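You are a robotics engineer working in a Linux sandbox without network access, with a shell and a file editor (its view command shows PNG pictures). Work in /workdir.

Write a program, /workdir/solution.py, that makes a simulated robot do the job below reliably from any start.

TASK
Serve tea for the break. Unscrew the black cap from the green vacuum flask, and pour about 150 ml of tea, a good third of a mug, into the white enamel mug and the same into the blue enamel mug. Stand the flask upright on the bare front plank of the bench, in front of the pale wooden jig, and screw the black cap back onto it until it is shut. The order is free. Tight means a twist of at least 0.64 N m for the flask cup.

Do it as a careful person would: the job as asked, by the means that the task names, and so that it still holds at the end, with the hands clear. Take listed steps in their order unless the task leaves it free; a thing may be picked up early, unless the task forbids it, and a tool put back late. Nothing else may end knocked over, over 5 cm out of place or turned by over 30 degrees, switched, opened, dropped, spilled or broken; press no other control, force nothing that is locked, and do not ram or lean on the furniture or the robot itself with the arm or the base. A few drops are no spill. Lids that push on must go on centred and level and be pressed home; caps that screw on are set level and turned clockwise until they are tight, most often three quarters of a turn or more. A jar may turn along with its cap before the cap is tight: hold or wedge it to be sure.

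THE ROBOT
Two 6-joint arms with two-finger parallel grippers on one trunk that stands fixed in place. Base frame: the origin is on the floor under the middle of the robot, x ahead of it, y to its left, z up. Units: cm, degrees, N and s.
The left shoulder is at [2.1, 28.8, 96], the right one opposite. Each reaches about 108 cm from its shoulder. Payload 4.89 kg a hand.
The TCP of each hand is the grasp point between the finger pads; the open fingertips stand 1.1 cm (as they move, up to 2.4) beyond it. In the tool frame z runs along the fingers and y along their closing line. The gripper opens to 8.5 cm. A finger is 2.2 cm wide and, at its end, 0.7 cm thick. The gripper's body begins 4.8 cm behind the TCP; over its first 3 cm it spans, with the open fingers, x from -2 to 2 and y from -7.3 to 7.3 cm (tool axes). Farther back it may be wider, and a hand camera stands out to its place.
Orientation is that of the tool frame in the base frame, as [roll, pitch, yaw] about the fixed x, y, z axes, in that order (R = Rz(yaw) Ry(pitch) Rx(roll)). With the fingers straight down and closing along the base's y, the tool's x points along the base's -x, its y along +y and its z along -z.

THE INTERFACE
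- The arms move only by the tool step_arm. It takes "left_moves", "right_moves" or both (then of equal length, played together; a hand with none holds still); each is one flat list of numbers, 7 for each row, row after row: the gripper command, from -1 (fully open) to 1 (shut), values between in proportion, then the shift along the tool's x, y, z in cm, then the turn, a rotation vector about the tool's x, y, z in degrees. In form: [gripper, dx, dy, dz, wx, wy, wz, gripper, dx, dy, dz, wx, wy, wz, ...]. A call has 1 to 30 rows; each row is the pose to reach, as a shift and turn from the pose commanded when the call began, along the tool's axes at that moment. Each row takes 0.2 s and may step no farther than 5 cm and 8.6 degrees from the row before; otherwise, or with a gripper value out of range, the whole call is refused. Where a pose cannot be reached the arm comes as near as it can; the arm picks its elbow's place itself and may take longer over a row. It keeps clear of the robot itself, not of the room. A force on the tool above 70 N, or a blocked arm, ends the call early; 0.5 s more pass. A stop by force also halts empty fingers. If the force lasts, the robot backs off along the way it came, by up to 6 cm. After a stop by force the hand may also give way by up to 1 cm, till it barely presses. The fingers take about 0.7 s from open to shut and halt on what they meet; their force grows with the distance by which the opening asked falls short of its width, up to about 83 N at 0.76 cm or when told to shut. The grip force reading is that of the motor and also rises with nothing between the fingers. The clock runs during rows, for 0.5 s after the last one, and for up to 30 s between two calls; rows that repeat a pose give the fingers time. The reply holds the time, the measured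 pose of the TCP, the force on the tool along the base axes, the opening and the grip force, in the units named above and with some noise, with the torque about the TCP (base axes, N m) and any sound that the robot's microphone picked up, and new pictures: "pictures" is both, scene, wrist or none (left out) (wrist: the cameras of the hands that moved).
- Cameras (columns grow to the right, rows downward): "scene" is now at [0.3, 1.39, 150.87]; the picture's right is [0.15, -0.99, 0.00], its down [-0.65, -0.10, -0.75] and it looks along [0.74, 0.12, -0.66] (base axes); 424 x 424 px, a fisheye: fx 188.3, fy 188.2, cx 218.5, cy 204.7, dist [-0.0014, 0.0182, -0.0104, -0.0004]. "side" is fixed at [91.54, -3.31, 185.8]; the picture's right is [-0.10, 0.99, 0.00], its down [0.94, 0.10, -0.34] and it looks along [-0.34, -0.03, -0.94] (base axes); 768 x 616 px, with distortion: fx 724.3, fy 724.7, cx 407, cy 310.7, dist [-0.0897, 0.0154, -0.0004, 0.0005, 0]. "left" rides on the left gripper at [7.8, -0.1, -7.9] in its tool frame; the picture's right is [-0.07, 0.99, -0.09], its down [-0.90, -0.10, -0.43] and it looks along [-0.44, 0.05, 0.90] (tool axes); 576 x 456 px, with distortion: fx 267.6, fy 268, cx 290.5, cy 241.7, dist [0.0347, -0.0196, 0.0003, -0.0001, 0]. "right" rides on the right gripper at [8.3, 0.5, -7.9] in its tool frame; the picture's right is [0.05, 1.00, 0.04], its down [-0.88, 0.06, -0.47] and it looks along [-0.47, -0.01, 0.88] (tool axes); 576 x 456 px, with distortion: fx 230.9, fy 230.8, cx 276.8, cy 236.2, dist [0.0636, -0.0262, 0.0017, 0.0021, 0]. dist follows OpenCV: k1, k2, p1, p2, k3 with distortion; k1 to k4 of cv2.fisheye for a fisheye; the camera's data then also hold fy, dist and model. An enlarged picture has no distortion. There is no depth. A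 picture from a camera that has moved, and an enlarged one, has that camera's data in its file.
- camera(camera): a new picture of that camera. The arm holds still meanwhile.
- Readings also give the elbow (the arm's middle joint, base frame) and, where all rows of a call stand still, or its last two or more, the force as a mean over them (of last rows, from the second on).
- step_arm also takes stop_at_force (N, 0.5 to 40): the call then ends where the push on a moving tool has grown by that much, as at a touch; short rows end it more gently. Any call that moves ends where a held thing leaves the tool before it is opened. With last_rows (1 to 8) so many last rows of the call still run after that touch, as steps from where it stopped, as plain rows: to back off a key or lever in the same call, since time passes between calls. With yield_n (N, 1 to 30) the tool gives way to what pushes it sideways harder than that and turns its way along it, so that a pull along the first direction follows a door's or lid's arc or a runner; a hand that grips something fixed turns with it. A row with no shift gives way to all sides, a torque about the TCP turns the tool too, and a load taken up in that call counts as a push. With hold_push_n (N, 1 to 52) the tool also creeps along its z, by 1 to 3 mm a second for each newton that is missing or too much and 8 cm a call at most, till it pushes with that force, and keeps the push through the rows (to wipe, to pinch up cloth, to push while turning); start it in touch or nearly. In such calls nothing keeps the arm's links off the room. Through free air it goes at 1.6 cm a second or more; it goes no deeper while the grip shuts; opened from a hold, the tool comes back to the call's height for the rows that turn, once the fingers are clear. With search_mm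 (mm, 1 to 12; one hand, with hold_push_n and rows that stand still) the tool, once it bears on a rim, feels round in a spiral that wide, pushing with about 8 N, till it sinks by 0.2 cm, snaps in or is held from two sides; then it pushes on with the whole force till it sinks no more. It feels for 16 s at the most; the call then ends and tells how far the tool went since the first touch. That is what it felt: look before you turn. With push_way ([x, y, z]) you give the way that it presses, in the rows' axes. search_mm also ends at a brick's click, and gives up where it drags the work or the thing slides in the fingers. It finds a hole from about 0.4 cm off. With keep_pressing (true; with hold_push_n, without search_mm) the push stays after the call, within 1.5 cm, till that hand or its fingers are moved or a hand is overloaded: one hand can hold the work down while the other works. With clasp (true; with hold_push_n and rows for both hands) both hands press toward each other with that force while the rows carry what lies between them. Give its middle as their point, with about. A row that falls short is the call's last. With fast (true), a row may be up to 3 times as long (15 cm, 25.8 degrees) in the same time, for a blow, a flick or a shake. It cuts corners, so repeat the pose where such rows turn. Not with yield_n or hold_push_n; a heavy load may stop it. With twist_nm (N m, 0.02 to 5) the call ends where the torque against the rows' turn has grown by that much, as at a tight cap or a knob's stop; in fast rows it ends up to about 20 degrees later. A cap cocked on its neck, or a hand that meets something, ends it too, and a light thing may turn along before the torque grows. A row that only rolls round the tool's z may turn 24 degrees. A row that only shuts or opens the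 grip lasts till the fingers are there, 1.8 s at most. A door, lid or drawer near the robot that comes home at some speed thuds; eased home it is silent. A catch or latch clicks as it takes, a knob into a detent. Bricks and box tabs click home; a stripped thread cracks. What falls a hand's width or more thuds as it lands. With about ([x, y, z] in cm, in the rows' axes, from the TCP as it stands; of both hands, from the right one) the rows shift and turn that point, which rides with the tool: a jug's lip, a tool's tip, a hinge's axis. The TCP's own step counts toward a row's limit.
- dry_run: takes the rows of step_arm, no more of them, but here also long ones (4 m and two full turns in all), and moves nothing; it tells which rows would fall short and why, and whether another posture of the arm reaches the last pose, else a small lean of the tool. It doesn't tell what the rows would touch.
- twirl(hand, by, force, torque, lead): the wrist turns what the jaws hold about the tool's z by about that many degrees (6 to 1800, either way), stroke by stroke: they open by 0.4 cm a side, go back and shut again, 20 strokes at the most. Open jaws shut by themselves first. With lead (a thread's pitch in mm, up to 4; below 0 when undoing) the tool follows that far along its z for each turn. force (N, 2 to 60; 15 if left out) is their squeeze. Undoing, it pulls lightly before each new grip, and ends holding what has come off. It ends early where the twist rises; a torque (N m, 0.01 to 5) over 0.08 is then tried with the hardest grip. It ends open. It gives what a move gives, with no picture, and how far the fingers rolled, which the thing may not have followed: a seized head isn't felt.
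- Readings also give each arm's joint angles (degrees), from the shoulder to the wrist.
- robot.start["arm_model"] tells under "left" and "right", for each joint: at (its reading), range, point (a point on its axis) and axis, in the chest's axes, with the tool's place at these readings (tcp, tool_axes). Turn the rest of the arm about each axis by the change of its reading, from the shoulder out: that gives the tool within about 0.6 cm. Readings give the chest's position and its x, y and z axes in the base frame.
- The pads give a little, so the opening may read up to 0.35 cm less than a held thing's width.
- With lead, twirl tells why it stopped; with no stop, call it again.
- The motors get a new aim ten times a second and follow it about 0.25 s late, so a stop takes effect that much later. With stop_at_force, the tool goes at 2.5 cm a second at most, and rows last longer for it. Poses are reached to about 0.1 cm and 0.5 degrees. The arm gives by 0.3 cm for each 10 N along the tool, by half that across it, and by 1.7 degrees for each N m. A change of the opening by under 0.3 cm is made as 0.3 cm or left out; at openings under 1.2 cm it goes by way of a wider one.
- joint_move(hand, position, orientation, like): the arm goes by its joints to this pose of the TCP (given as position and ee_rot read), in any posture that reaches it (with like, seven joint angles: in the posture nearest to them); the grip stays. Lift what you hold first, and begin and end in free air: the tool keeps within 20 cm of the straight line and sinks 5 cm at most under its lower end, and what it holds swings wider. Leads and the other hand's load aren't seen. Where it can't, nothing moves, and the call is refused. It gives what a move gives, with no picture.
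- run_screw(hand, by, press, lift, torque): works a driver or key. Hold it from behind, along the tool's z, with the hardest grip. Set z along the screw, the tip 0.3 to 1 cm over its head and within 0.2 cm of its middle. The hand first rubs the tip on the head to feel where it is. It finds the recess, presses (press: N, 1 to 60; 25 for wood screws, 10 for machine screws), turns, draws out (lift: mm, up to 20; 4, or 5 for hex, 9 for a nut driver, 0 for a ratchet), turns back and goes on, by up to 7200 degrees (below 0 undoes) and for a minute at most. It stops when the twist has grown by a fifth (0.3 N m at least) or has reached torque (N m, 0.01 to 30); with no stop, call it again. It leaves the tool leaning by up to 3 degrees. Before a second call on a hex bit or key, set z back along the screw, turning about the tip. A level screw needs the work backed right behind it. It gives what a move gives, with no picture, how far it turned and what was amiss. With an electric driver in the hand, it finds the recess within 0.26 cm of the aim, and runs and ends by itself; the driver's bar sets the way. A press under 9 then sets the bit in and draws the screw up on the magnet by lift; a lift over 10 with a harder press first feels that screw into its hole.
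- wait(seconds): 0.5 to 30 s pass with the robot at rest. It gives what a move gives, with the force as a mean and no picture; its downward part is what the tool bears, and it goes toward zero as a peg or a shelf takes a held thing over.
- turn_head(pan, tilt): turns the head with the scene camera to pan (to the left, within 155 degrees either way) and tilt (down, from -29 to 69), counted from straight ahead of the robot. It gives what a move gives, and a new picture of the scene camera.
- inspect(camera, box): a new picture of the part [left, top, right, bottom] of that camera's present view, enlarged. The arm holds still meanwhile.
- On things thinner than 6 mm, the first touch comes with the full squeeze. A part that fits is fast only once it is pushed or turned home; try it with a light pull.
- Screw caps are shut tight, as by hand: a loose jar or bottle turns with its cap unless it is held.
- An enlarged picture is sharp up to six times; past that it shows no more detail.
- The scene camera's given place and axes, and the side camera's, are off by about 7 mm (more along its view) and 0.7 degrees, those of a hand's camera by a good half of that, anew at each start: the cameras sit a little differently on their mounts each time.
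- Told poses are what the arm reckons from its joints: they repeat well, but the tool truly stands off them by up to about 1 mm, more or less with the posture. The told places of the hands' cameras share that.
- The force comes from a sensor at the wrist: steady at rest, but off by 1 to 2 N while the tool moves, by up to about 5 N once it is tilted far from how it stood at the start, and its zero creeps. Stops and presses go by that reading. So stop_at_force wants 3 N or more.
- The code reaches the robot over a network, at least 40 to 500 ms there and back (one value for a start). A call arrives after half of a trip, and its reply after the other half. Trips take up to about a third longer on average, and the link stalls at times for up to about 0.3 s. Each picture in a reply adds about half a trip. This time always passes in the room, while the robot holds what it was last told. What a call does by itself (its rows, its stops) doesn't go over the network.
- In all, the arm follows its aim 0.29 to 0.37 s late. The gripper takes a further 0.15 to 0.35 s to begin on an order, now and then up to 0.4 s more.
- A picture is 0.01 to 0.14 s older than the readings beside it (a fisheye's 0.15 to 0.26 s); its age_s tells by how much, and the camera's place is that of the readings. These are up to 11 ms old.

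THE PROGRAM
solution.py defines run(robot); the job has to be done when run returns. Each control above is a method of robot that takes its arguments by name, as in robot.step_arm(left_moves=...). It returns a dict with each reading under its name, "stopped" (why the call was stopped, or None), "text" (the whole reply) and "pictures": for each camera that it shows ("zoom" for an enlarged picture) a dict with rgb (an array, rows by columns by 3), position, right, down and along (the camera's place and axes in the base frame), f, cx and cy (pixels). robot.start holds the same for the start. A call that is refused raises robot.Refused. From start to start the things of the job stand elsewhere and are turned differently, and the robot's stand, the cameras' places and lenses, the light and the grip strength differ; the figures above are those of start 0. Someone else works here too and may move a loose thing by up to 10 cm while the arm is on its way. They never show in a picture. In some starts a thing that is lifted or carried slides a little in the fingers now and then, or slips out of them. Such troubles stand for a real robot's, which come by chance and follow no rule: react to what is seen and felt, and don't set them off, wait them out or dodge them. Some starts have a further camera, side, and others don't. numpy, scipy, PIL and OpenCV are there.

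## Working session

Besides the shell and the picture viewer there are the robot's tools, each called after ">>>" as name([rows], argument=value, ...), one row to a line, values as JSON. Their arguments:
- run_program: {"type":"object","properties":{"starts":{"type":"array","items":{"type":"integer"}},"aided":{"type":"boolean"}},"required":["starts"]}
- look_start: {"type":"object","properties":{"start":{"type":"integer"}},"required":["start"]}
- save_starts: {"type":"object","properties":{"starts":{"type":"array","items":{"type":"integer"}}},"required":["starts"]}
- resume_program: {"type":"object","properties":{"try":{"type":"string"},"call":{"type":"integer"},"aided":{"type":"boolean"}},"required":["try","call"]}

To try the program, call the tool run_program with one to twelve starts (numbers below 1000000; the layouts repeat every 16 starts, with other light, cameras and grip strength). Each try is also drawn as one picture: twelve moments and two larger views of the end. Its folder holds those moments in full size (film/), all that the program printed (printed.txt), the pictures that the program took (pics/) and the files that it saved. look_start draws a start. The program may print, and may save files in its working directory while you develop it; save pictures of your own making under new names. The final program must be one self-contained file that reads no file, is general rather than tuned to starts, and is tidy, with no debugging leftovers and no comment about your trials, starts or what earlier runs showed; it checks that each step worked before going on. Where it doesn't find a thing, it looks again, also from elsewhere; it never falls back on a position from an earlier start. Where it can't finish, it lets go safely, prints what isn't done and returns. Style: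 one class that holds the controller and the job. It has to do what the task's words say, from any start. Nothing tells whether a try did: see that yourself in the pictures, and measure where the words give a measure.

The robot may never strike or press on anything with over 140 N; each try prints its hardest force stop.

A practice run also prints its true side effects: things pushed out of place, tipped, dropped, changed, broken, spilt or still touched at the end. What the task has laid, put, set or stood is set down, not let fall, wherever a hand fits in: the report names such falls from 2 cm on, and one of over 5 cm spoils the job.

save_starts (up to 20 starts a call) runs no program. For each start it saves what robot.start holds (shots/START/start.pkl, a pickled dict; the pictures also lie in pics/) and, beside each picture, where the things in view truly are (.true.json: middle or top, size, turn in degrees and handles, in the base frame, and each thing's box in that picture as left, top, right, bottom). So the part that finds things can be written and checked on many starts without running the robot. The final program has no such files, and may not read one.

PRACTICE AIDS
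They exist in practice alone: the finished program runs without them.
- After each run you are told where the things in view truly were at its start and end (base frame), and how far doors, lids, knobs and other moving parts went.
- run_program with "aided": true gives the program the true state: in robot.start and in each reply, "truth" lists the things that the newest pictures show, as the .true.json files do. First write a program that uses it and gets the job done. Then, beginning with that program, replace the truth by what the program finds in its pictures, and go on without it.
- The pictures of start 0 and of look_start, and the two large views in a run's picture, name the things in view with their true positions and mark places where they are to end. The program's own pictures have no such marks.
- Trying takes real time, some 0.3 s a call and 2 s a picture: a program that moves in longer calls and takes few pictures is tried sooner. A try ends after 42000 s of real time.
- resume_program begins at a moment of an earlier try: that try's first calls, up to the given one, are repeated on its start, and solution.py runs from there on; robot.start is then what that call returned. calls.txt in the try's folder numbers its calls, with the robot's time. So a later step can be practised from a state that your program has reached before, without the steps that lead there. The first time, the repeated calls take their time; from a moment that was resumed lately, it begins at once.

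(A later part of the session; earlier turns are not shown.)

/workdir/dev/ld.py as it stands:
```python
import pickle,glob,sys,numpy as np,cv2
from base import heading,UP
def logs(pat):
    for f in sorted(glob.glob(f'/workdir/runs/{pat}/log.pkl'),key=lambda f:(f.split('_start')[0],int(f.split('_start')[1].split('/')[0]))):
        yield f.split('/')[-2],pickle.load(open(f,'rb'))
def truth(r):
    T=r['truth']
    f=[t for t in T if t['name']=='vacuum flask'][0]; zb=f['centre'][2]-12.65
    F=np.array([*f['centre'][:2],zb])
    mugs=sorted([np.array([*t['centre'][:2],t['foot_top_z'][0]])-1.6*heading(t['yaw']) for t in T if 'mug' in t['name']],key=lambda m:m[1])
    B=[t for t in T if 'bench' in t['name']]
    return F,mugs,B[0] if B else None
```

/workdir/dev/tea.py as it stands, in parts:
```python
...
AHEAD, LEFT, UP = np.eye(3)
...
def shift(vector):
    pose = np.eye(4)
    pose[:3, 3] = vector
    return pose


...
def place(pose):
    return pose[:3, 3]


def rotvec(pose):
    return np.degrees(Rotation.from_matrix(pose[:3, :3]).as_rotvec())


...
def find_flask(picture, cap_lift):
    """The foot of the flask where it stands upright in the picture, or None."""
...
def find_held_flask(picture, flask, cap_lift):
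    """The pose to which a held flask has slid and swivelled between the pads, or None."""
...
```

```bash
cd /workdir/dev && cat > show.py <<'E'
import sys
from ld import *
np.set_printoptions(precision=1,suppress=True,linewidth=250)
a,b=(int(sys.argv[2]),int(sys.argv[3])) if len(sys.argv)>3 else (0,9999)
for n,L in logs(sys.argv[1]):
    print(n)
    for k,name,tag,kw,r in L:
        if not a<=k<=b: continue
        h=kw.get('hand') or ('left' if 'left_moves' in kw else 'right' if 'right_moves' in kw else r['state']['holder'])
        s=f"{k} {'' if name=='step_arm' else name} {'>'.join(tag.split('>')[-3:])}"
        if 'clock' in r and h and h+'_position' in r:
            s+=f" t{r['clock']} {h[0]} {np.array(r[h+'_position'])} F{np.array(r[h+'_force'])} Tz{r[h+'_ft_torque'][2]} o{r[h+'_opening']} e{r[h+'_joint angles'][3]:.0f} r{r[h+'_joint angles'][6]:.0f}"
            if r['stopped']: s+=' STOP '+r['stopped'][:90]
            if name=='twirl': s+=f" rolled {r.get('fingers rolled')} {r.get('strokes')}"
            s+=''.join(' !'+k for k in r if 'reach' in k or 'sound' in k or 'clear' in k)
        elif name=='camera' and '-c' not in sys.argv: continue
        print(s)
E
python3 show.py 009_start0 34 50; python3 show.py 009_start10 88 120;  python3 show.py 009_start11
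```

```text
009_start0
34  uncap>move t44.1 r [ 69.6  -6.  115.4] F[-0.1 -0.6  0.4] Tz0.01 o8.53 e44 r46
35  uncap>move t46.0 r [ 79.5  -6.  105.5] F[0.1 0.  0.2] Tz0.01 o8.53 e33 r43
36  uncap>lower t49.2 r [79.5 -6.  99.5] F[0.1 0.1 0.2] Tz0.01 o8.53 e43 r43
37  uncap>set_grip t51.5 r [79.5 -6.  99.6] F[-0.5 -2.3  3. ] Tz0.01 o7.42 e43 r43
38 twirl uncap t92.1 r [ 79.5  -6.1 100.8] F[ 0.7 -0.2 -1. ] Tz-0.01 o7.24 e40 r-147 STOP it has come off its thread and is still held rolled -550.0 4
39  uncap>move t94.9 r [ 79.5  -6.1 107.8] F[ 0.   0.2 -1. ] Tz0.0 o7.24 e26 r-147
40  uncap>rest_cap>move t99.5 r [ 78.4 -44.  107.8] F[ 0.1  0.3 -0.8] Tz0.0 o7.24 e59 r-176 !right hand out of reach, approached as far as the arm can
41  uncap>rest_cap>move t100.7 r [ 78.4 -45.1 107.7] F[ 0.1  0.5 -0.7] Tz0.01 o7.24 e59 r-175 !right hand out of reach, approached as far as the arm can
42  uncap>rest_cap>move t101.9 r [ 78.4 -46.4 107.8] F[ 0.   0.3 -0.7] Tz0.0 o7.24 e59 r-175 !right hand out of reach, approached as far as the arm can
009_start10
88  serve>lean>guide t161.4 r [72.6 11.8 89. ] F[-1.   0.8 -4.8] Tz-0.03 o7.32 e4 r-25 !right hand out of reach, approached as far as the arm can
90  serve>lean>guide t163.0 r [72.6 11.8 89.2] F[-0.9  0.4 -4.6] Tz0.0 o7.32 e3 r-25 !right hand out of reach, approached as far as the arm can
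92  face_mug>lean>guide t165.8 r [71.2  9.1 91.5] F[-0.8  2.5 -5.3] Tz-0.3 o7.32 e62 r-9
94  bring>lean>guide t168.7 r [71.6 10.  91. ] F[-0.3  2.9 -5.6] Tz-0.35 o7.32 e73 r4
96  bring>carry>guide t171.3 r [81.   8.1 91.1] F[ 0.3  4.5 -6.2] Tz-0.45 o7.32 e72 r0
98  bring>set_down>lower t173.2 r [81.   8.1 89.9] F[ 1.   4.  -5.6] Tz-0.32 o7.32 e72 r0
99  bring>set_down>lower t175.1 r [81.1  8.1 89.5] F[ 1.4  4.4 -2.8] Tz-0.31 o7.32 e72 r0 STOP stopped in row 6 (right hand): the force on the tool changed by as much as was asked; the 
100  recap>move t178.9 l [ 81.7  46.  106.9] F[-0.1 -0.1 -0.5] Tz0.0 o7.32 e52 r124
101  recap>move t183.8 l [ 81.1   8.2 106.9] F[0.1 0.6 0.1] Tz0.01 o7.32 e27 r152
102  recap>move t184.8 l [ 81.2   8.2 106.9] F[0.2 0.6 0. ] Tz0.0 o7.32 e27 r152
103  recap>lower t186.9 l [ 81.1   8.2 104.8] F[0.1 0.3 1.4] Tz0.0 o7.32 e32 r152 STOP stopped in row 7 (left hand): the force on the tool changed by as much as was asked; the c
104 twirl recap t224.2 l [ 81.4   5.9 105.5] F[ 5.  -5.4  3.3] Tz-0.04 o1.05 e4 r34 STOP the grip shut on nothing rolled 480.0 3
105  recap>set_grip t226.4 l [ 81.6   6.  105.4] F[ 0.3 -0.5  0.2] Tz0.01 o8.53 e2 r34
106  recap>move t227.4 l [ 81.6   6.  105.4] F[ 0.5 -0.7  0. ] Tz0.01 o8.53 e2 r34 !left hand out of reach, approached as far as the arm can
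107  recap>move t228.6 l [ 81.5   6.  106. ] F[0.2 0.  0.4] Tz0.0 o8.53 e1 r34 !left hand out of reach, approached as far as the arm can
108  recap>move t229.8 l [ 81.4   6.1 106.6] F[-0.2 -0.4  0.4] Tz-0.02 o8.53 e5 r34 !left hand out of reach, approached as far as the arm can
009_start11
1  move t3.1 l [ 44.9  35.  130. ] F[ 0.  -0.2 -0.8] Tz0.0 o8.53 e76 r-10
2  move t4.5 r [ 45.  -35.  129.9] F[ 0.5 -0.8 -0.2] Tz0.02 o8.53 e76 r-10
3 turn_head survey
4 inspect survey>zoom
5 inspect survey>zoom
6 inspect survey>zoom
7 inspect survey>zoom
8 inspect survey>zoom
9 inspect survey>zoom
10 joint_move  t12.8 r [ 55.  -28.4 100.2] F[-2.1 -4.   3.7] Tz0.51 o8.53 e136 r0
11  take_flask>move t15.2 r [ 72.5 -22.4  92.1] F[-1.3 -5.1  3.4] Tz0.62 o8.53 e113 r-1
13  take_flask>move t17.0 r [ 81.5 -20.   91.3] F[-1.9 -4.5  3.8] Tz0.54 o8.53 e97 r-1
15  take_flask>calibrate>move t19.2 r [ 81.3 -17.8  92.1] F[-1.7 -3.6  2.8] Tz0.48 o8.53 e90 r22
17  take_flask>calibrate>move t22.2 r [ 81.4 -20.1  92. ] F[-1.5 -4.6  3. ] Tz0.53 o8.53 e97 r-21
19  take_flask>calibrate>move t25.0 r [ 82.2 -22.3  92.1] F[-0.3 -5.4  3.2] Tz0.6 o8.53 e93 r16
21  take_flask>calibrate>move t27.2 r [ 81.5 -20.1  92. ] F[-1.2 -5.3  3.5] Tz0.67 o8.53 e97 r-1
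23  take_flask>move t28.4 r [ 81.5 -20.1  91.4] F[-1.3 -4.7  3.7] Tz0.57 o8.53 e97 r-0
25  take_flask>move t31.2 r [ 89.1 -18.2  89.9] F[-1.5 -5.3  4. ] Tz0.63 o8.53 e81 r-1
27  take_flask>set_grip t33.7 r [ 89.1 -18.3  89.9] F[-1.9 -7.7  6.1] Tz0.62 o7.32 e81 r-1
28  bring>carry>guide t35.8 r [ 89.1 -18.3  91.3] F[-1.4 -4.5 -4.8] Tz0.54 o7.32 e81 r-1
30  bring>carry>guide t39.2 r [73.6 -4.1 91.6] F[-0.4 -5.5 -4.5] Tz0.66 o7.32 e99 r-1
32  bring>set_down>lower t41.0 r [73.6 -4.1 90.5] F[-1.1 -5.6 -3.5] Tz0.64 o7.32 e99 r-1
33  bring>set_down>lower t43.0 r [73.6 -4.1 89.9] F[-0.6 -5.7 -0.3] Tz0.69 o7.32 e99 r-1 STOP stopped in row 7 (right hand): the force on the tool changed by as much as was asked; the 
34  uncap>move t47.3 l [ 63.6  -4.1 115.7] F[-0.2  0.7  0.4] Tz0.0 o8.53 e41 r52
35  uncap>move t49.3 l [ 73.5  -4.1 105.8] F[-0.3  0.3  0.4] Tz0.0 o8.53 e32 r48
36  uncap>lower t52.4 l [73.5 -4.1 99.8] F[-0.2  0.1  0.2] Tz0.01 o8.53 e43 r49
37  uncap>set_grip t54.6 l [73.5 -4.1 99.9] F[-1.1  2.9  3.3] Tz0.0 o7.35 e43 r49
38 twirl uncap t90.0 l [ 73.8  -3.9 100.9] F[ 0.5  0.8 -0.7] Tz0.01 o7.28 e41 r147 STOP it has come off its thread and is still held rolled -460.0 4
39  uncap>move t92.8 l [ 73.8  -3.9 107.9] F[-0.3  0.4 -1.5] Tz-0.01 o7.28 e27 r147
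40  uncap>rest_cap>move t97.4 l [ 86.5  30.  107.9] F[ 0.1  0.3 -1.3] Tz0.0 o7.28 e29 r122
41  uncap>rest_cap>move t100.9 l [86.7 30.  83. ] F[-0.1  0.5 -0.8] Tz0.0 o7.28 e58 r122
42  uncap>rest_cap>lower t102.7 l [86.7 29.9 80.7] F[ 0.2  0.4 -0.4] Tz0.01 o7.28 e60 r122
43  uncap>rest_cap>lower t104.7 l [86.7 29.9 80.1] F[0.1 0.8 1. ] Tz-0.01 o7.28 e60 r122 STOP stopped in row 7 (left hand): the force on the tool changed by as much as was asked; the c
44  face_mug>carry>guide t106.5 r [73.6 -4.1 91.5] F[-1.5 -5.6 -3.3] Tz0.58 o7.32 e99 r-1
46  face_mug>carry>guide t109.5 r [ 76.6 -19.7  91.5] F[-3.6 -2.7 -5. ] Tz0.49 o7.32 e89 r5
48  face_mug>carry>guide t111.6 r [ 78.6 -28.3  91.5] F[-3.1 -2.6 -4.8] Tz0.49 o7.32 e92 r4
50  face_mug>lean>guide t114.3 r [ 78.5 -27.1  91.9] F[-3.2 -2.  -4.9] Tz0.39 o7.32 e87 r33
52  serve>lean>guide t117.8 r [ 78.6 -30.2  87.3] F[-1.7 -5.3 -3.4] Tz0.67 o7.32 e108 r66
54  serve>dose>weigh t119.0 r [ 78.6 -30.2  87.2] F[-1.7 -5.1 -3.6] Tz0.64 o7.32 e108 r66
55  serve>dose t119.9 r [ 78.6 -30.2  87.2] F[-2.4 -4.7 -3.2] Tz0.59 o7.32 e108 r68
56  serve>dose>weigh t120.9 r [ 78.6 -30.2  87.2] F[-2.2 -4.7 -3. ] Tz0.6 o7.32 e108 r68
57  serve>dose>weigh t121.9 r [ 78.6 -30.2  87.2] F[-2.5 -4.4 -3. ] Tz0.55 o7.32 e108 r68
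58  serve>dose t122.8 r [ 78.6 -30.2  87.2] F[-2.3 -4.7 -3.3] Tz0.58 o7.32 e108 r70
59  serve>dose>weigh t123.8 r [ 78.6 -30.2  87.2] F[-2.2 -4.7 -3.4] Tz0.58 o7.32 e108 r70
60  serve>dose>weigh t124.7 r [ 78.6 -30.2  87.2] F[-2.3 -4.8 -3.6] Tz0.6 o7.32 e108 r70
61  serve>dose t125.7 r [ 78.5 -30.2  87.2] F[-1.4 -5.2 -3.4] Tz0.65 o7.32 e108 r68
62  serve>dose>weigh t126.6 r [ 78.5 -30.2  87.2] F[-1.7 -5.2 -3.6] Tz0.65 o7.32 e108 r68
63  serve>dose>weigh t127.6 r [ 78.5 -30.2  87.2] F[-1.9 -5.  -3.7] Tz0.63 o7.32 e108 r68
64  serve>dose t128.5 r [ 78.5 -30.2  87.2] F[-2.1 -4.7 -3.9] Tz0.58 o7.32 e108 r66
65  serve>dose>weigh t129.5 r [ 78.5 -30.2  87.2] F[-2.2 -5.1 -3.8] Tz0.62 o7.32 e108 r66
66  serve>dose>weigh t130.4 r [ 78.5 -30.2  87.2] F[-2.2 -5.  -3.5] Tz0.62 o7.32 e108 r66
67  serve>dose>weigh t131.4 r [ 78.5 -30.2  87.2] F[-2.  -4.8 -4. ] Tz0.58 o7.32 e108 r66
68  serve>dose t132.3 r [ 78.5 -30.1  87. ] F[-2.5 -5.7 -3.2] Tz0.72 o7.32 e108 r67
69  serve>dose>weigh t133.3 r [ 78.5 -30.1  87. ] F[-1.9 -5.5 -3.4] Tz0.71 o7.32 e108 r67
70  serve>dose>weigh t134.3 r [ 78.5 -30.1  87. ] F[-2.2 -5.4 -3.3] Tz0.68 o7.32 e108 r67
71  serve>dose t135.2 r [ 78.6 -30.1  87.1] F[-2.4 -5.5 -3.7] Tz0.68 o7.32 e108 r66
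72  serve>dose>weigh t136.2 r [ 78.6 -30.1  87.2] F[-2.2 -5.6 -3.9] Tz0.71 o7.32 e108 r66
73  serve>dose>weigh t137.1 r [ 78.6 -30.1  87.2] F[-2.1 -5.2 -4. ] Tz0.64 o7.32 e108 r66
74  serve>dose t138.1 r [ 78.5 -30.4  87.6] F[-1.5 -5.  -4.1] Tz0.61 o7.32 e108 r63
75  serve>dose>weigh t139.0 r [ 78.5 -30.3  87.6] F[-1.6 -5.3 -3.8] Tz0.65 o7.32 e108 r63
76  serve>dose>weigh t140.0 r [ 78.5 -30.3  87.6] F[-1.7 -5.3 -3.9] Tz0.64 o7.32 e108 r63
77  serve>dose t141.0 r [ 78.6 -30.3  88. ] F[-2.3 -4.5 -4.2] Tz0.53 o7.32 e107 r61
78  serve>dose>weigh t141.9 r [ 78.6 -30.3  88. ] F[-2.  -4.6 -4.3] Tz0.56 o7.32 e107 r61
79  serve>dose>weigh t142.9 r [ 78.6 -30.3  88. ] F[-1.9 -4.2 -4.3] Tz0.5 o7.32 e107 r61
80  serve>lean>guide t144.2 r [ 78.5 -30.3  87.2] F[-2.1 -4.9 -3.1] Tz0.61 o7.32 e108 r65
82  face_mug>lean>guide t147.7 r [ 78.4 -27.2  91.9] F[-3.  -2.6 -5.2] Tz0.43 o7.32 e87 r34
84  face_mug>lean>guide t150.4 r [ 78.5 -28.3  91.5] F[-4.2 -2.6 -5.1] Tz0.55 o7.32 e92 r4
86  face_mug>carry>guide t153.6 r [ 82.  -16.   91.4] F[-1.5 -5.9 -3.3] Tz0.65 o7.32 e94 r-2
88  face_mug>carry>guide t155.8 r [84.8 -7.3 91.5] F[-1.3 -6.2 -3.4] Tz0.69 o7.32 e82 r-1
90  face_mug>lean>guide t158.4 r [84.7 -8.2 91.9] F[-0.9 -4.8 -3.9] Tz0.55 o7.32 e74 r-23
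92  serve>lean>guide t162.0 r [85.2 -5.1 87.2] F[-3.3 -3.9 -4.3] Tz0.61 o7.32 e64 r-64
94  serve>lean>guide t163.4 r [85.2 -5.1 87.2] F[-2.9 -3.3 -4.7] Tz0.48 o7.32 e64 r-65
96  face_mug>lean>guide t166.9 r [84.7 -8.1 91.9] F[-1.  -5.3 -3.2] Tz0.6 o7.32 e74 r-23
98  bring>lean>guide t169.5 r [84.9 -7.1 91.6] F[-1.6 -5.6 -3.8] Tz0.63 o7.32 e81 r-1
100  bring>carry>guide t172.3 r [74.8 -2.  91.5] F[-0.1 -5.3 -2.7] Tz0.64 o7.32 e95 r-0
102  bring>set_down>lower t174.0 r [74.8 -2.  90.5] F[-1.2 -5.2 -3.3] Tz0.56 o7.32 e95 r-0
103  bring>set_down>lower t176.0 r [74.8 -2.  89.9] F[-0.5 -5.  -0.9] Tz0.59 o7.32 e95 r-0 STOP stopped in row 7 (right hand): the force on the tool changed by as much as was asked; the 
104  recap>move t179.7 l [ 86.8  29.9 107.4] F[-0.1  0.7 -1.4] Tz0.0 o7.28 e30 r122
105  recap>move t184.1 l [ 74.7  -2.  107.3] F[ 0.4  0.9 -0.1] Tz0.02 o7.28 e30 r146
106  recap>move t185.1 l [ 74.7  -2.  107.5] F[-0.1  0.8 -0.6] Tz0.0 o7.28 e29 r146
107  recap>lower t187.0 l [ 74.8  -1.9 105.4] F[-0.5  0.6  1. ] Tz0.01 o7.28 e34 r146 STOP stopped in row 7 (left hand): the force on the tool changed by as much as was asked; the c
108 twirl recap t239.6 l [ 74.8   0.8 105.7] F[-0.3  3.6  0.3] Tz0.02 o0.99 e50 r24 STOP the grip shut on nothing rolled 660.0 4
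109  recap>set_grip t241.6 l [ 74.8   0.8 105.7] F[ 0.   0.3 -0.6] Tz-0.01 o8.53 e50 r24
110  recap>move t243.5 l [ 74.7   0.8 112.6] F[ 0.7  0.4 -1. ] Tz-0.05 o8.53 e37 r24
111  recap>move t246.5 l [ 54.7  15.8 117.6] F[ 0.1  0.5 -0.6] Tz-0.02 o8.53 e84 r15
112  bring>carry>guide t248.5 r [74.8 -2.  91.5] F[-1.1 -5.4 -4.3] Tz0.58 o7.32 e95 r-0
114  bring>carry>guide t251.0 r [ 84.2 -10.   91.6] F[-1.7 -5.3 -4.5] Tz0.58 o7.32 e85 r-0
116  bring>set_down>lower t252.7 r [84.1 -9.9 90.4] F[-1.2 -5.  -3.5] Tz0.59 o7.32 e85 r-0
117  bring>set_down>lower t254.7 r [84.2 -9.9 89.9] F[-1.7 -4.8 -0.9] Tz0.58 o7.32 e85 r-1 STOP stopped in row 7 (right hand): the force on the tool changed by as much as was asked; the 
118  stand_flask>set_grip t256.2 r [84.2 -9.9 89.9] F[-1.8 -5.   3.6] Tz0.57 o8.53 e85 r-1
119  stand_flask>move t259.2 r [ 70.8 -14.2  91.1] F[-0.8 -4.9  3.1] Tz0.55 o8.53 e111 r-1
```

```bash
cd /workdir/dev && python3 show.py 009_start10 78 90 | cut -c1-150; python3 show.py 009_start7 | grep -v dose | cut -c1-130 | sed -n '10,200p' | awk 'NR<200' | cut -d' ' -f1-16 | head -90; python3 - <<'E'
from ld import *
for n,L in logs('009*'):
    for k,name,tag,kw,r in L:
        if name=='twirl' or tag.endswith('uncap>set_grip') or tag.endswith('recap>lower'):
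            H=r['state']['holder'];C=r['state']['capper']
            print(n,k,name,*[r[h+x] for h in (H,C) for x in('_position','_ee_rot')])
E
```

```text
009_start10
78  serve>lean>guide t147.6 r [71.6  5.4 86.8] F[ 1.   4.6 -6. ] Tz-0.31 o7.32 e94 r66
80  face_mug>lean>guide t151.2 r [70.1  7.9 91.4] F[-0.5  2.6 -5.6] Tz-0.3 o7.32 e74 r32
82  face_mug>lean>guide t154.0 r [70.5  7.  91.1] F[-0.9  2.9 -4.9] Tz-0.35 o7.32 e80 r4
84  face_mug>carry>guide t155.7 r [71.6  9.9 90.9] F[-0.2  3.  -5.4] Tz-0.37 o7.32 e73 r3
86  face_mug>lean>guide t158.6 r [71.2  9.1 91.5] F[-0.1  2.8 -5.4] Tz-0.35 o7.32 e63 r-9
88  serve>lean>guide t161.4 r [72.6 11.8 89. ] F[-1.   0.8 -4.8] Tz-0.03 o7.32 e4 r-25 !right hand out of reach, approached as far as the arm can
90  serve>lean>guide t163.0 r [72.6 11.8 89.2] F[-0.9  0.4 -4.6] Tz0.0 o7.32 e3 r-25 !right hand out of reach, approached as far as the arm can
9 inspect survey>zoom
10 joint_move  t12.7 l [ 55.   22.9 102.6] F[-4.  -0.4 -0.9] Tz0.07
11  take_flask>move t15.1 l [74.1 17.5 94.7] F[-4.2  1.4  0.1] Tz-0.04 o8.51 e107
13  take_flask>move t16.9 l [83.9 14.5 92. ] F[-4.6  1.5  0. ] Tz-0.04
15  take_flask>calibrate>move t19.0 l [85.  16.6 92.6] F[-4.1  3.4  1. ] Tz-0.12
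17  take_flask>calibrate>move t21.8 l [83.9 14.5 92.6] F[-4.3  1.4  0.2] Tz-0.04 o8.51 e88
19  take_flask>calibrate>move t24.4 l [83.7 12.2 92.6] F[-4.  -0.4 -1.4] Tz0.03 o8.51 e81 r-18
21  take_flask>calibrate>move t26.4 l [84.  14.6 92.5] F[-4.  1.  0.] Tz0.0 o8.51
23  take_flask>move t27.4 l [83.9 14.5 91.8] F[-3.9  1.2  0.3] Tz-0.03 o8.51 e89
25  take_flask>move t30.1 l [91.4 12.7 90.5] F[-4.5  1.9 -0.1] Tz-0.11 o8.51 e72 r-1
27  take_flask>set_grip t32.3 l [91.4 12.8 90.5] F[-5.5  1.5  0.2] Tz-0.09 o7.3 e72
28  bring>carry>guide t34.4 l [91.4 12.8 92. ] F[-4.   1.  -7.6] Tz-0.01
30  bring>carry>guide t38.1 l [ 81.  -10.1  92. ] F[-4.3  2.2 -6.4]
32  bring>set_down>lower t39.5 l [ 81.  -10.1  91. ] F[-4.5  2.2 -6.2]
33  bring>set_down>lower t41.5 l [ 81.  -10.1  90.5] F[-4.3  2.6 -3. ]
34  uncap>move t45.4 r [ 70.8 -10.  116.5] F[-0.4 -0.7 -1. ] Tz0.0 o8.51
35  uncap>move t47.3 r [ 80.8 -10.1 106.5] F[ 0.1  0.  -0.5] Tz-0.01
36  uncap>lower t50.4 r [ 80.9 -10.1 100.5] F[-0.2 -0.5  0. ] Tz0.01 o8.51
37  uncap>set_grip t52.2 r [ 80.9 -10.  100.5] F[1.  0.  0.3] Tz0.01
38 twirl uncap t91.4 r [ 81.1 -10.1 101.5] F[ 0.  -0.6 -1.9] Tz-0.01 o7.37
39  uncap>move t94.0 r [ 81.  -10.1 108.5] F[-0.1 -0.3 -1.9] Tz-0.04 o7.37 e27
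40  uncap>rest_cap>move t98.4 r [ 84.  -44.  108.5] F[ 0.4  0.4 -1.5]
41  uncap>rest_cap>move t101.8 r [ 84.1 -44.   83.6] F[ 0.1 -0.7 -1.1] Tz-0.01
42  uncap>rest_cap>lower t103.5 r [ 84.1 -43.9  81.3] F[ 0.3 -0.2 -1.2] Tz0.0 o7.37
43  uncap>rest_cap>lower t105.7 r [ 84.1 -43.9  80.6] F[ 0.4 -0.4  0.3] Tz-0.01
44  face_mug>carry>guide t107.3 l [ 80.9 -10.1  92. ] F[-4.1  2.6 -6.2] Tz-0.09
46  face_mug>carry>guide t112.0 l [77.6 24.3 92.1] F[-3.7 -1.1 -7.9] Tz0.12 o7.3 e102 r1
48  face_mug>carry>guide t113.9 l [75.8 32.  92. ] F[-4.  -1.4 -8.4] Tz0.13 o7.3
50  face_mug>lean>guide t116.3 l [75.8 31.2 92.5] F[-3.7 -0.5 -7.9] Tz0.05 o7.3 e103 r24
52  serve>lean>guide t119.6 l [76.6 33.9 87.8] F[-3.7  3.1 -5.8] Tz-0.18 o7.18 e109 r64
80  serve>lean>guide t143.7 l [76.7 33.9 87.8] F[-4.2  2.4 -5.7] Tz-0.06 o7.18 e109 r64
82  face_mug>lean>guide t146.9 l [75.6 31.3 92.5] F[-2.9 -0.9 -8.5] Tz0.11 o7.18 e103 r24
84  face_mug>lean>guide t149.4 l [76.  32.1 92. ] F[-4.3 -1.4 -7.7] Tz0.13 o7.18 e109
86  face_mug>carry>guide t153.8 l [90.   1.9 91.9] F[-4.1  3.6 -5.3] Tz-0.1 o7.18
88  bring>carry>guide t155.5 l [85.1  1.9 92.3] F[-3.6  1.6 -6.7] Tz-0.03 o7.18 e73
90  bring>set_down>lower t157.0 l [85.2  1.9 91.3] F[-3.6  1.8 -6.3] Tz-0.05 o7.18 e73
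91  bring>set_down>lower t158.8 l [85.1  1.9 91. ] F[-3.6  1.9 -2.7] Tz-0.06 o7.18
92  regrip>stand_flask>set_grip t160.1 l [85.1  1.9 91. ] F[-3.9  1.6  0.1] Tz-0.01
93  regrip>stand_flask>move t162.9 l [72.3  7.  93.2] F[-3.8  1.3  0.2] Tz0.01
94  regrip>take_flask>move t164.0 l [68.3  8.5 93.5] F[-3.5  1.4  0.4] Tz0.0 o8.51
96  regrip>take_flask>move t165.6 l [77.5  4.7 91.8] F[-4.5  1.9  0.5] Tz-0.03 o8.51
98  regrip>take_flask>move t168.1 l [84.3  2.1 90.4] F[-4.8  1.9  0.5] Tz-0.02 o8.51
100  regrip>take_flask>set_grip t170.4 l [84.4  2.2 90.4] F[-5.1  2.4  0. ] Tz0.02
101  face_mug>carry>guide t172.1 l [84.5  2.2 92. ] F[-3.8  1.7 -6.5] Tz-0.06 o7.18
103  face_mug>carry>guide t174.4 l [93.6 -5.8 91.9] F[-4.5  2.9 -5.5] Tz0.0 o7.18 e43 r-2
105  face_mug>lean>guide t176.8 l [93.8 -4.8 92.4] F[-3.4  2.2 -5.4] Tz-0.04 o7.18 e28 r-27
107  serve>lean>guide t180.0 l [93.4 -7.7 87.8] F[-3.8 -0.3 -7.5] Tz0.06 o7.18 e28 r-65
109  bring>lean>guide t182.1 l [93.  -8.4 88.9] F[-3.6 -0.3 -7.8] Tz0.06 o7.18 e3 r-56
111  bring>carry>guide t185.6 l [84.8  1.9 92.6] F[-3.7  1.8 -6.5] Tz-0.03 o7.18 e72
113  bring>set_down>lower t187.1 l [84.8  1.9 91.5] F[-3.4  1.3 -6.3] Tz0.01 o7.18 e72
114  bring>set_down>lower t189.1 l [84.8  1.9 90.9] F[-3.9  1.2 -3.2] Tz0.01 o7.18 e73
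115  regrip>stand_flask>set_grip t190.4 l [84.8  1.9 90.9] F[-3.7  1.6  0.3] Tz-0.02 o8.51
116  regrip>stand_flask>move t193.2 l [72.   7.  93.4] F[-3.8  1.7  0.3]
117  regrip>take_flask>move t194.3 l [68.   8.4 93.5] F[-3.6  2.1  0.4] Tz-0.09
119  regrip>take_flask>move t195.9 l [77.   4.8 91.7] F[-4.5  1.7  0.8] Tz0.01
121  regrip>take_flask>move t198.6 l [84.3  2.  90.4] F[-3.9  1.8  0.6] Tz-0.04
123  regrip>take_flask>set_grip t200.9 l [84.3  2.  90.4] F[-4.5  2.1  0.4] Tz-0.05
124  face_mug>carry>guide t202.6 l [84.4  2.  92.1] F[-2.9  2.3 -0.5] Tz-0.03 o7.18
126  bring>carry>guide t204.5 l [84.4  2.  93.5] F[-4.   1.7 -7. ]
128  bring>carry>guide t205.5 l [84.9  2.1 93.7] F[-4.3  1.7 -6.4] Tz-0.03 o7.18 e74
130  bring>set_down>lower t207.0 l [85.   2.  92.5] F[-4.3  1.5 -6.3] Tz0.02
131  bring>set_down>lower t208.5 l [85.   2.1 92.2] F[-4.8  1.  -3.2] Tz0.0
132  regrip>stand_flask>set_grip t209.8 l [85.   2.1 92.2] F[-4.1  1.6  0.5] Tz0.0
133  regrip>stand_flask>move t212.7 l [72.1  7.2 93.9] F[-3.8  1.7  0.5] Tz-0.02 o8.51
134  regrip>take_flask>move t213.7 l [68.2  8.7 93.5] F[-3.6  1.5  0.1] Tz-0.03 o8.51
136  regrip>take_flask>move t215.4 l [77.3  4.9 91.7] F[-4.2  1.6  0.3] Tz-0.01 o8.51
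138  regrip>take_flask>move t218.0 l [84.3  2.1 90.5] F[-4.   1.8  0.1] Tz-0.03
140  regrip>take_flask>set_grip t220.3 l [84.3  2.1 90.5] F[-3.7  4.3  1. ] Tz-0.03
141  face_mug>carry>guide t221.9 l [84.4  2.  92. ] F[-4.3  1.6 -6.8] Tz-0.01
143  face_mug>carry>guide t224.3 l [93.5 -5.6 92.1] F[-4.   3.2 -5.4] Tz-0.06 o7.18 e43
145  face_mug>lean>guide t226.8 l [93.5 -4.8 92.6] F[-3.5  2.4 -5.9] Tz-0.04 o7.18 e30 r-26
147  serve>lean>guide t230.1 l [93.1 -7.9 87.8] F[-4.4 -0.3 -7.6] Tz0.07 o7.18 e28 r-65
149  serve>lean>guide t231.3 l [93.2 -7.8 87.8] F[-4.4 -0.1 -7.4] Tz0.04 o7.18 e28 r-65
151  face_mug>lean>guide t234.6 l [93.4 -4.8 92.7] F[-3.3  2.3 -6. ] Tz-0.06 o7.18 e31
153  bring>lean>guide t237.0 l [93.4 -5.8 92.1] F[-4.2  3.1 -5.3] Tz-0.03 o7.18 e43 r-2
155  bring>carry>guide t239.8 l [80.5 -9.8 92.2] F[-3.9  2.6 -6. ] Tz-0.09 o7.18 e70
157  bring>set_down>lower t241.3 l [80.5 -9.8 90.9] F[-4.5  2.6 -5.4] Tz-0.04 o7.18 e71 r-0
158  bring>set_down>lower t242.7 l [80.5 -9.8 90.8] F[-4.6  2.6 -2.7] Tz-0.04 o7.18 e71 r-0
159  recap>move t246.3 r [ 84.1 -43.9 108.2] F[ 0.1 -0.3 -2.1] Tz-0.02 o7.37 e43
160  recap>move t250.6 r [ 80.8 -10.  108.1] F[ 0.1 -1.2 -1.2] Tz-0.02 o7.37
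161  recap>move t251.5 r [ 80.9 -10.  108.3] F[ 0.  -0.6 -1.3] Tz-0.03
162  recap>lower t254.5 r [ 80.9 -10.  102.4] F[ 0.  -0.8 -1.1] Tz0.01
163  recap>lower t257.9 r [ 80.9 -10.  100.9] F[0.7 0.  0.4] Tz-0.01 o7.37
164 twirl recap t289.1 r [ 80.8 -10.1 100.7] F[ 0.4 -0.7 -1. ] Tz-0.01 o8.51
165  recap>set_grip t290.0 r [ 80.8 -10.1 100.7] F[ 0.3 -0.8 -0.8] Tz-0.01 o8.51 e43
166  recap>move t291.9 r [ 80.8 -10.1 107.8] F[ 0.7 -0.8 -1.4] Tz-0.02 o8.51 e30
167  recap>move t294.7 r [ 60.8 -25.  112.6] F[ 0.9  0.  -1.4]
168  bring>carry>guide t296.3 l [80.5 -9.8 92. ] F[-4.2  2.7 -6.7] Tz-0.08 o7.3 e70
170  bring>carry>guide t297.6 l [81.4 -7.9 92.1] F[-4.9  2.2 -5.8] Tz0.01 o7.3 e71 r-0
172  bring>set_down>lower t299.0 l [81.4 -7.9 91. ] F[-3.8  2.3 -6.3] Tz-0.04 o7.3 e72
009_start0 37 step_arm [79.59, -5.99, 89.57] [179.2, -85.1, -25.5] [79.54, -5.96, 99.62] [180.0, 0.2, 153.9]
009_start0 38 twirl [79.57, -6.03, 89.56] [-179.2, -85.0, -27.1] [79.53, -6.09, 100.77] [179.6, 0.6, -16.2]
009_start7 37 step_arm [80.96, -10.1, 90.5] [-179.9, -84.8, -27.8] [80.9, -10.0, 100.5] [179.8, 0.1, 152.2]
009_start7 38 twirl [80.96, -10.11, 90.49] [-179.6, -85.0, -28.1] [81.06, -10.05, 101.46] [179.8, 0.2, -17.6]
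009_start7 162 step_arm [80.47, -9.81, 90.83] [179.1, -85.1, -27.2] [80.89, -10.01, 102.44] [179.8, 0.2, -17.6]
009_start7 163 step_arm [80.47, -9.84, 90.83] [178.7, -85.1, -26.8] [80.89, -9.98, 100.87] [179.9, 0.3, -17.6]
009_start7 164 twirl [80.45, -9.81, 90.89] [177.0, -85.1, -25.2] [80.8, -10.05, 100.72] [-179.9, -0.2, -151.6]
009_start10 37 step_arm [81.92, 9.98, 89.44] [179.6, -85.3, 27.7] [82.1, 10.06, 99.44] [179.9, -0.2, -153.2]
009_start10 38 twirl [81.95, 9.95, 89.49] [-178.4, -84.9, 25.7] [81.89, 9.97, 100.41] [179.7, -0.2, -43.0]
009_start10 103 step_arm [81.07, 8.08, 89.45] [-177.4, -85.3, 24.5] [81.08, 8.17, 104.85] [-180.0, 0.0, -43.1]
009_start10 104 twirl [80.81, 8.42, 89.52] [155.8, -85.3, 51.5] [81.36, 5.89, 105.45] [173.7, 0.5, -163.8]
009_start11 37 step_arm [73.58, -4.16, 89.88] [-177.4, -85.0, 21.0] [73.51, -4.12, 99.89] [179.8, 0.2, -156.3]
009_start11 38 twirl [73.63, -4.08, 89.94] [179.9, -85.1, 23.7] [73.81, -3.92, 100.94] [179.1, -0.2, -57.0]
009_start11 107 step_arm [74.8, -1.97, 89.9] [-177.7, -85.1, 21.8] [74.79, -1.95, 105.38] [179.8, 0.3, -57.1]
009_start11 108 twirl [74.82, -2.17, 89.97] [-164.7, -85.2, 8.6] [74.77, 0.85, 105.65] [-169.2, 0.1, -175.0]
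```

```bash
cd /workdir/dev && cat > inhand.py <<'E'
import sys
from ld import logs
from tea import *
np.set_printoptions(precision=2,suppress=True,linewidth=250)
def tool(r,h):
    p=shift(r[h+'_position']); p[:3,:3]=Rotation.from_euler('xyz',r[h+'_ee_rot'],degrees=True).as_matrix(); return p
def shots(L):
    last=None
    for i,(k,name,tag,kw,r) in enumerate(L):
        if 'left_position' in r: last=r
        if name=='camera':
            st=r['state']; H=kw['camera']; pic=dict(r['pictures'][H]); T=tool(last,H)
            if st['camera_error'] is not None and H==st['holder']: pic['position']=pic['position']+T[:3,:3]@st['camera_error']
            yield k,tag,st,pic,T,r,last
if __name__=='__main__':
  for n,L in logs(sys.argv[1]):
    print(n,L[-1][4]['state']['camera_error'])
    for k,tag,st,pic,T,r,last in shots(L):
        f=[t for t in r.get('truth',[]) if t['name']=='vacuum flask']
        s=f"{k} {'>'.join(tag.split('>')[-3:-1])}"
        if st['hold'] is None:
            e=find_flask(pic,st['cap_lift'])
            if f and e is not None: s+=f" err {e+UP*12.65-f[0]['centre']}"
        else:
            fl=T@np.linalg.inv(st['hold']); I=np.linalg.inv(fl); e=find_held_flask(pic,fl,st['cap_lift'])
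            if f: s+=f" true {place(I@shift(f[0]['centre']))-UP*12.65} tilt {f[0]['tilt']-math.degrees(math.acos(min(1,fl[2,2]))):.0f}"
            if e is not None: s+=f" seen {place(I@e@shift(UP*12.65))-UP*12.65} {rotvec(I@e)[1]:.1f} top {place(I@e@shift(UP*25))[:2]}"
        print(s)
E
python3 inhand.py 009_start7; python3 inhand.py 009_start11
```

```text
009_start7 [-0.11 -0.22  0.07]
12 take_flask>sight_flask err [-0.38 -0.26  0.29]
14 take_flask>sight_flask err [-0.31 -0.26  0.13]
16 take_flask>calibrate err [-0.33 -0.25  0.04]
18 take_flask>calibrate err [-0.26 -0.22  0.2 ]
20 take_flask>calibrate err [-0.19 -0.32  0.07]
22 take_flask>calibrate err [-0.3  -0.26  0.15]
24 take_flask>sight_flask err [-0.16 -0.07  0.01]
26 take_flask>sight_flask err [-0.22 -0.04 -0.01]
29 carry>guide true [ 0.23  0.05 -0.05] tilt -0 seen [ 0.1  -0.02  0.01] -0.6 top [-0.02 -0.02]
31 carry>guide true [ 0.21  0.13 -0.05] tilt -0 seen [0.11 0.01 0.02] -0.5 top [-0.01  0.01]
45 carry>guide true [0.24 0.07 0.03] tilt -0 seen [ 0.14  0.01 -0.02] -1.9 top [-0.26  0.01]
47 carry>guide true [ 0.22  0.03 -0.02] tilt -0 seen [ 0.12 -0.03 -0.  ] -1.9 top [-0.3  -0.03]
49 carry>guide true [ 0.23  0.03 -0.  ] tilt -0 seen [ 0.12 -0.    0.04] -1.7 top [-0.25 -0.  ]
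51 lean>guide true [0.24 0.05 0.03] tilt 0 seen [ 0.16 -0.   -0.04] -1.9 top [-0.24 -0.  ]
53 lean>guide true [ 0.22  0.05 -0.03] tilt -1 seen [ 0.11 -0.03 -0.09] -1.9 top [-0.31 -0.03]
81 lean>guide true [ 0.23  0.03 -0.03] tilt -0 seen [ 0.09 -0.05 -0.12] -2.0 top [-0.33 -0.05]
83 lean>guide true [ 0.17  0.08 -0.09] tilt -0 seen [ 0.09 -0.08 -0.04] -2.3 top [-0.41 -0.08]
85 lean>guide true [ 0.2   0.05 -0.07] tilt 1 seen [ 0.11 -0.05 -0.03] -2.1 top [-0.33 -0.05]
87 carry>guide true [ 0.17  0.08 -0.45] tilt 2 seen [ 0.17  0.04 -0.34] -3.9 top [-0.68  0.04]
89 carry>guide true [-0.04  0.01 -0.03] tilt 2 seen [-0.06 -0.01  0.05] 0.2 top [-0.01 -0.01]
95 take_flask>sight_flask err [-0.24 -0.19  0.1 ]
97 take_flask>sight_flask err [-0.38 -0.1  -0.04]
99 take_flask>sight_flask err [-0.19  0.04  0.06]
102 carry>guide true [ 0.22  0.06 -0.09] tilt -0 seen [ 0.04 -0.01 -0.14] -1.4 top [-0.27 -0.01]
104 carry>guide true [ 0.16  0.07 -0.09] tilt -0 seen [ 0.02 -0.02 -0.09] -1.4 top [-0.28 -0.02]
106 lean>guide true [ 0.2   0.07 -0.09] tilt 0 seen [ 0.06 -0.03 -0.11] -1.3 top [-0.23 -0.03]
108 lean>guide true [ 0.11  0.02 -0.61] tilt -0 seen [ 0.25  0.17 -0.56] -5.3 top [-0.89  0.17]
110 lean>guide true [-0.18 -0.1   0.06] tilt -0 seen [-0.12 -0.09  0.09] -0.2 top [-0.17 -0.09]
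112 carry>guide true [-0.1  -0.12  0.08] tilt 2 seen [-0.19 -0.16  0.16] -0.3 top [-0.26 -0.16]
118 take_flask>sight_flask err [-0.6  -0.1   0.08]
120 take_flask>sight_flask err [-0.39 -0.08 -0.01]
122 take_flask>sight_flask err [-0.25 -0.05  0.  ]
125 carry>guide true [ 0.14  0.03 -1.71] tilt -0 seen [ 0.12  0.02 -1.6 ] -1.8 top [-0.27  0.02]
127 carry>guide true [-0.03  0.09 -0.09] tilt -2 seen [ 0.02  0.01 -0.01] -0.2 top [-0.01  0.01]
129 carry>guide true [-0.01  0.08 -0.14] tilt 2 seen [-0.01 -0.01 -0.02] -0.1 top [-0.02 -0.01]
135 take_flask>sight_flask err [-0.43 -0.15  0.06]
137 take_flask>sight_flask err [-0.45 -0.23  0.01]
139 take_flask>sight_flask err [ 0.   -0.09  0.  ]
142 carry>guide true [0.03 0.13 0.06] tilt 1 seen [-0.05 -0.06 -0.01] -1.8 top [-0.44 -0.06]
144 carry>guide true [ 0.02  0.1  -0.39] tilt -0 seen [-0.12 -0.02 -0.32] -1.1 top [-0.37 -0.02]
146 lean>guide true [ 0.04  0.11 -0.42] tilt 0 seen [-0.14 -0.04 -0.31] -1.1 top [-0.37 -0.04]
148 lean>guide true [ 0.02  0.02 -0.37] tilt -0 seen [ 0.06  0.1  -0.36] -0.9 top [-0.14  0.1 ]
150 lean>guide true [ 0.08  0.06 -0.45] tilt -0 seen [ 0.05  0.08 -0.37] -0.9 top [-0.14  0.08]
152 lean>guide true [ 0.08  0.08 -0.36] tilt 0 seen [-0.05 -0.01 -0.36] -1.2 top [-0.3  -0.01]
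154 lean>guide true [ 0.05  0.05 -0.37] tilt -0 seen [-0.08 -0.03 -0.31] -1.1 top [-0.33 -0.03]
156 carry>guide true [ 0.    0.11 -0.38] tilt -0 seen [-0.05 -0.02 -0.25] -1.3 top [-0.33 -0.02]
169 carry>guide true [-0.12  0.03 -0.34] tilt 1 seen [-0.17 -0.03 -0.32] 0.0 top [-0.17 -0.03]
171 carry>guide true [-0.11  0.13 -0.36] tilt 1 seen [-0.24  0.04 -0.35] 0.3 top [-0.17  0.04]
009_start11 [-0.25 -0.03  0.41]
12 take_flask>sight_flask err [-0.39  0.03  0.3 ]
14 take_flask>sight_flask err [-0.46 -0.06  0.34]
16 take_flask>calibrate err [-0.44 -0.02  0.34]
18 take_flask>calibrate err [-0.51  0.02  0.37]
20 take_flask>calibrate err [-0.34 -0.23  0.32]
22 take_flask>calibrate err [-0.48 -0.05  0.34]
24 take_flask>sight_flask err [-0.09  0.08  0.08]
26 take_flask>sight_flask err [-0.13  0.06  0.08]
29 carry>guide true [ 0.26  0.03 -0.  ] tilt -0 seen [0.14 0.13 0.  ] 0.2 top [0.19 0.13]
31 carry>guide true [ 0.26 -0.01 -0.02] tilt 1 seen [0.18 0.09 0.04] -0.2 top [0.13 0.09]
45 carry>guide true [0.25 0.03 0.02] tilt -0 seen [ 0.25  0.15 -0.08] -1.7 top [-0.11  0.15]
47 carry>guide true [ 0.26 -0.02 -0.08] tilt -0 seen [0.2  0.12 0.04] -1.3 top [-0.08  0.12]
49 carry>guide true [ 0.21  0.03 -0.06] tilt -0 seen [0.19 0.11 0.02] -1.2 top [-0.08  0.11]
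51 lean>guide true [ 0.23 -0.02 -0.05] tilt -0 seen [ 0.22  0.09 -0.01] -1.6 top [-0.13  0.09]
53 lean>guide true [ 0.23 -0.08 -0.03] tilt 0 seen [ 0.3   0.11 -0.21] -1.2 top [0.06 0.11]
81 lean>guide true [ 0.21  0.01 -0.08] tilt 0 seen [ 0.31  0.17 -0.16] -1.1 top [0.07 0.17]
83 lean>guide true [0.24 0.03 0.02] tilt -0 seen [0.18 0.15 0.03] -1.6 top [-0.17  0.15]
85 lean>guide true [ 0.22  0.03 -0.  ] tilt -0 seen [ 0.17  0.11 -0.01] -1.4 top [-0.13  0.11]
87 carry>guide true [0.22 0.04 0.02] tilt -0 seen [ 0.2   0.14 -0.1 ] -1.7 top [-0.17  0.14]
89 carry>guide true [ 0.24  0.02 -0.04] tilt -0 seen [ 0.19  0.14 -0.25] -1.6 top [-0.15  0.14]
91 lean>guide true [ 0.26 -0.02  0.01] tilt 0 seen [0.18 0.16 0.  ] -1.6 top [-0.17  0.16]
93 lean>guide true [ 0.29 -0.01 -0.03] tilt 0 seen [ 0.06  0.13 -0.  ] -0.7 top [-0.09  0.13]
95 lean>guide true [ 0.27  0.02 -0.04] tilt 1 seen [ 0.09  0.09 -0.02] -0.8 top [-0.08  0.09]
97 lean>guide true [ 0.24 -0.03  0.04] tilt -0 seen [0.17 0.14 0.05] -1.7 top [-0.2   0.14]
99 lean>guide true [0.21 0.02 0.04] tilt -0 seen [ 0.17  0.14 -0.17] -1.5 top [-0.16  0.14]
101 carry>guide true [ 0.22  0.07 -0.05] tilt -0 seen [ 0.19  0.17 -0.18] -1.5 top [-0.13  0.17]
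113 carry>guide true [ 0.28  0.03 -0.02] tilt 1 seen [0.15 0.08 0.06] -0.6 top [0.02 0.08]
115 carry>guide true [ 0.23  0.01 -0.03] tilt -0 seen [0.15 0.07 0.04] -0.7 top [-0.01  0.07]
```

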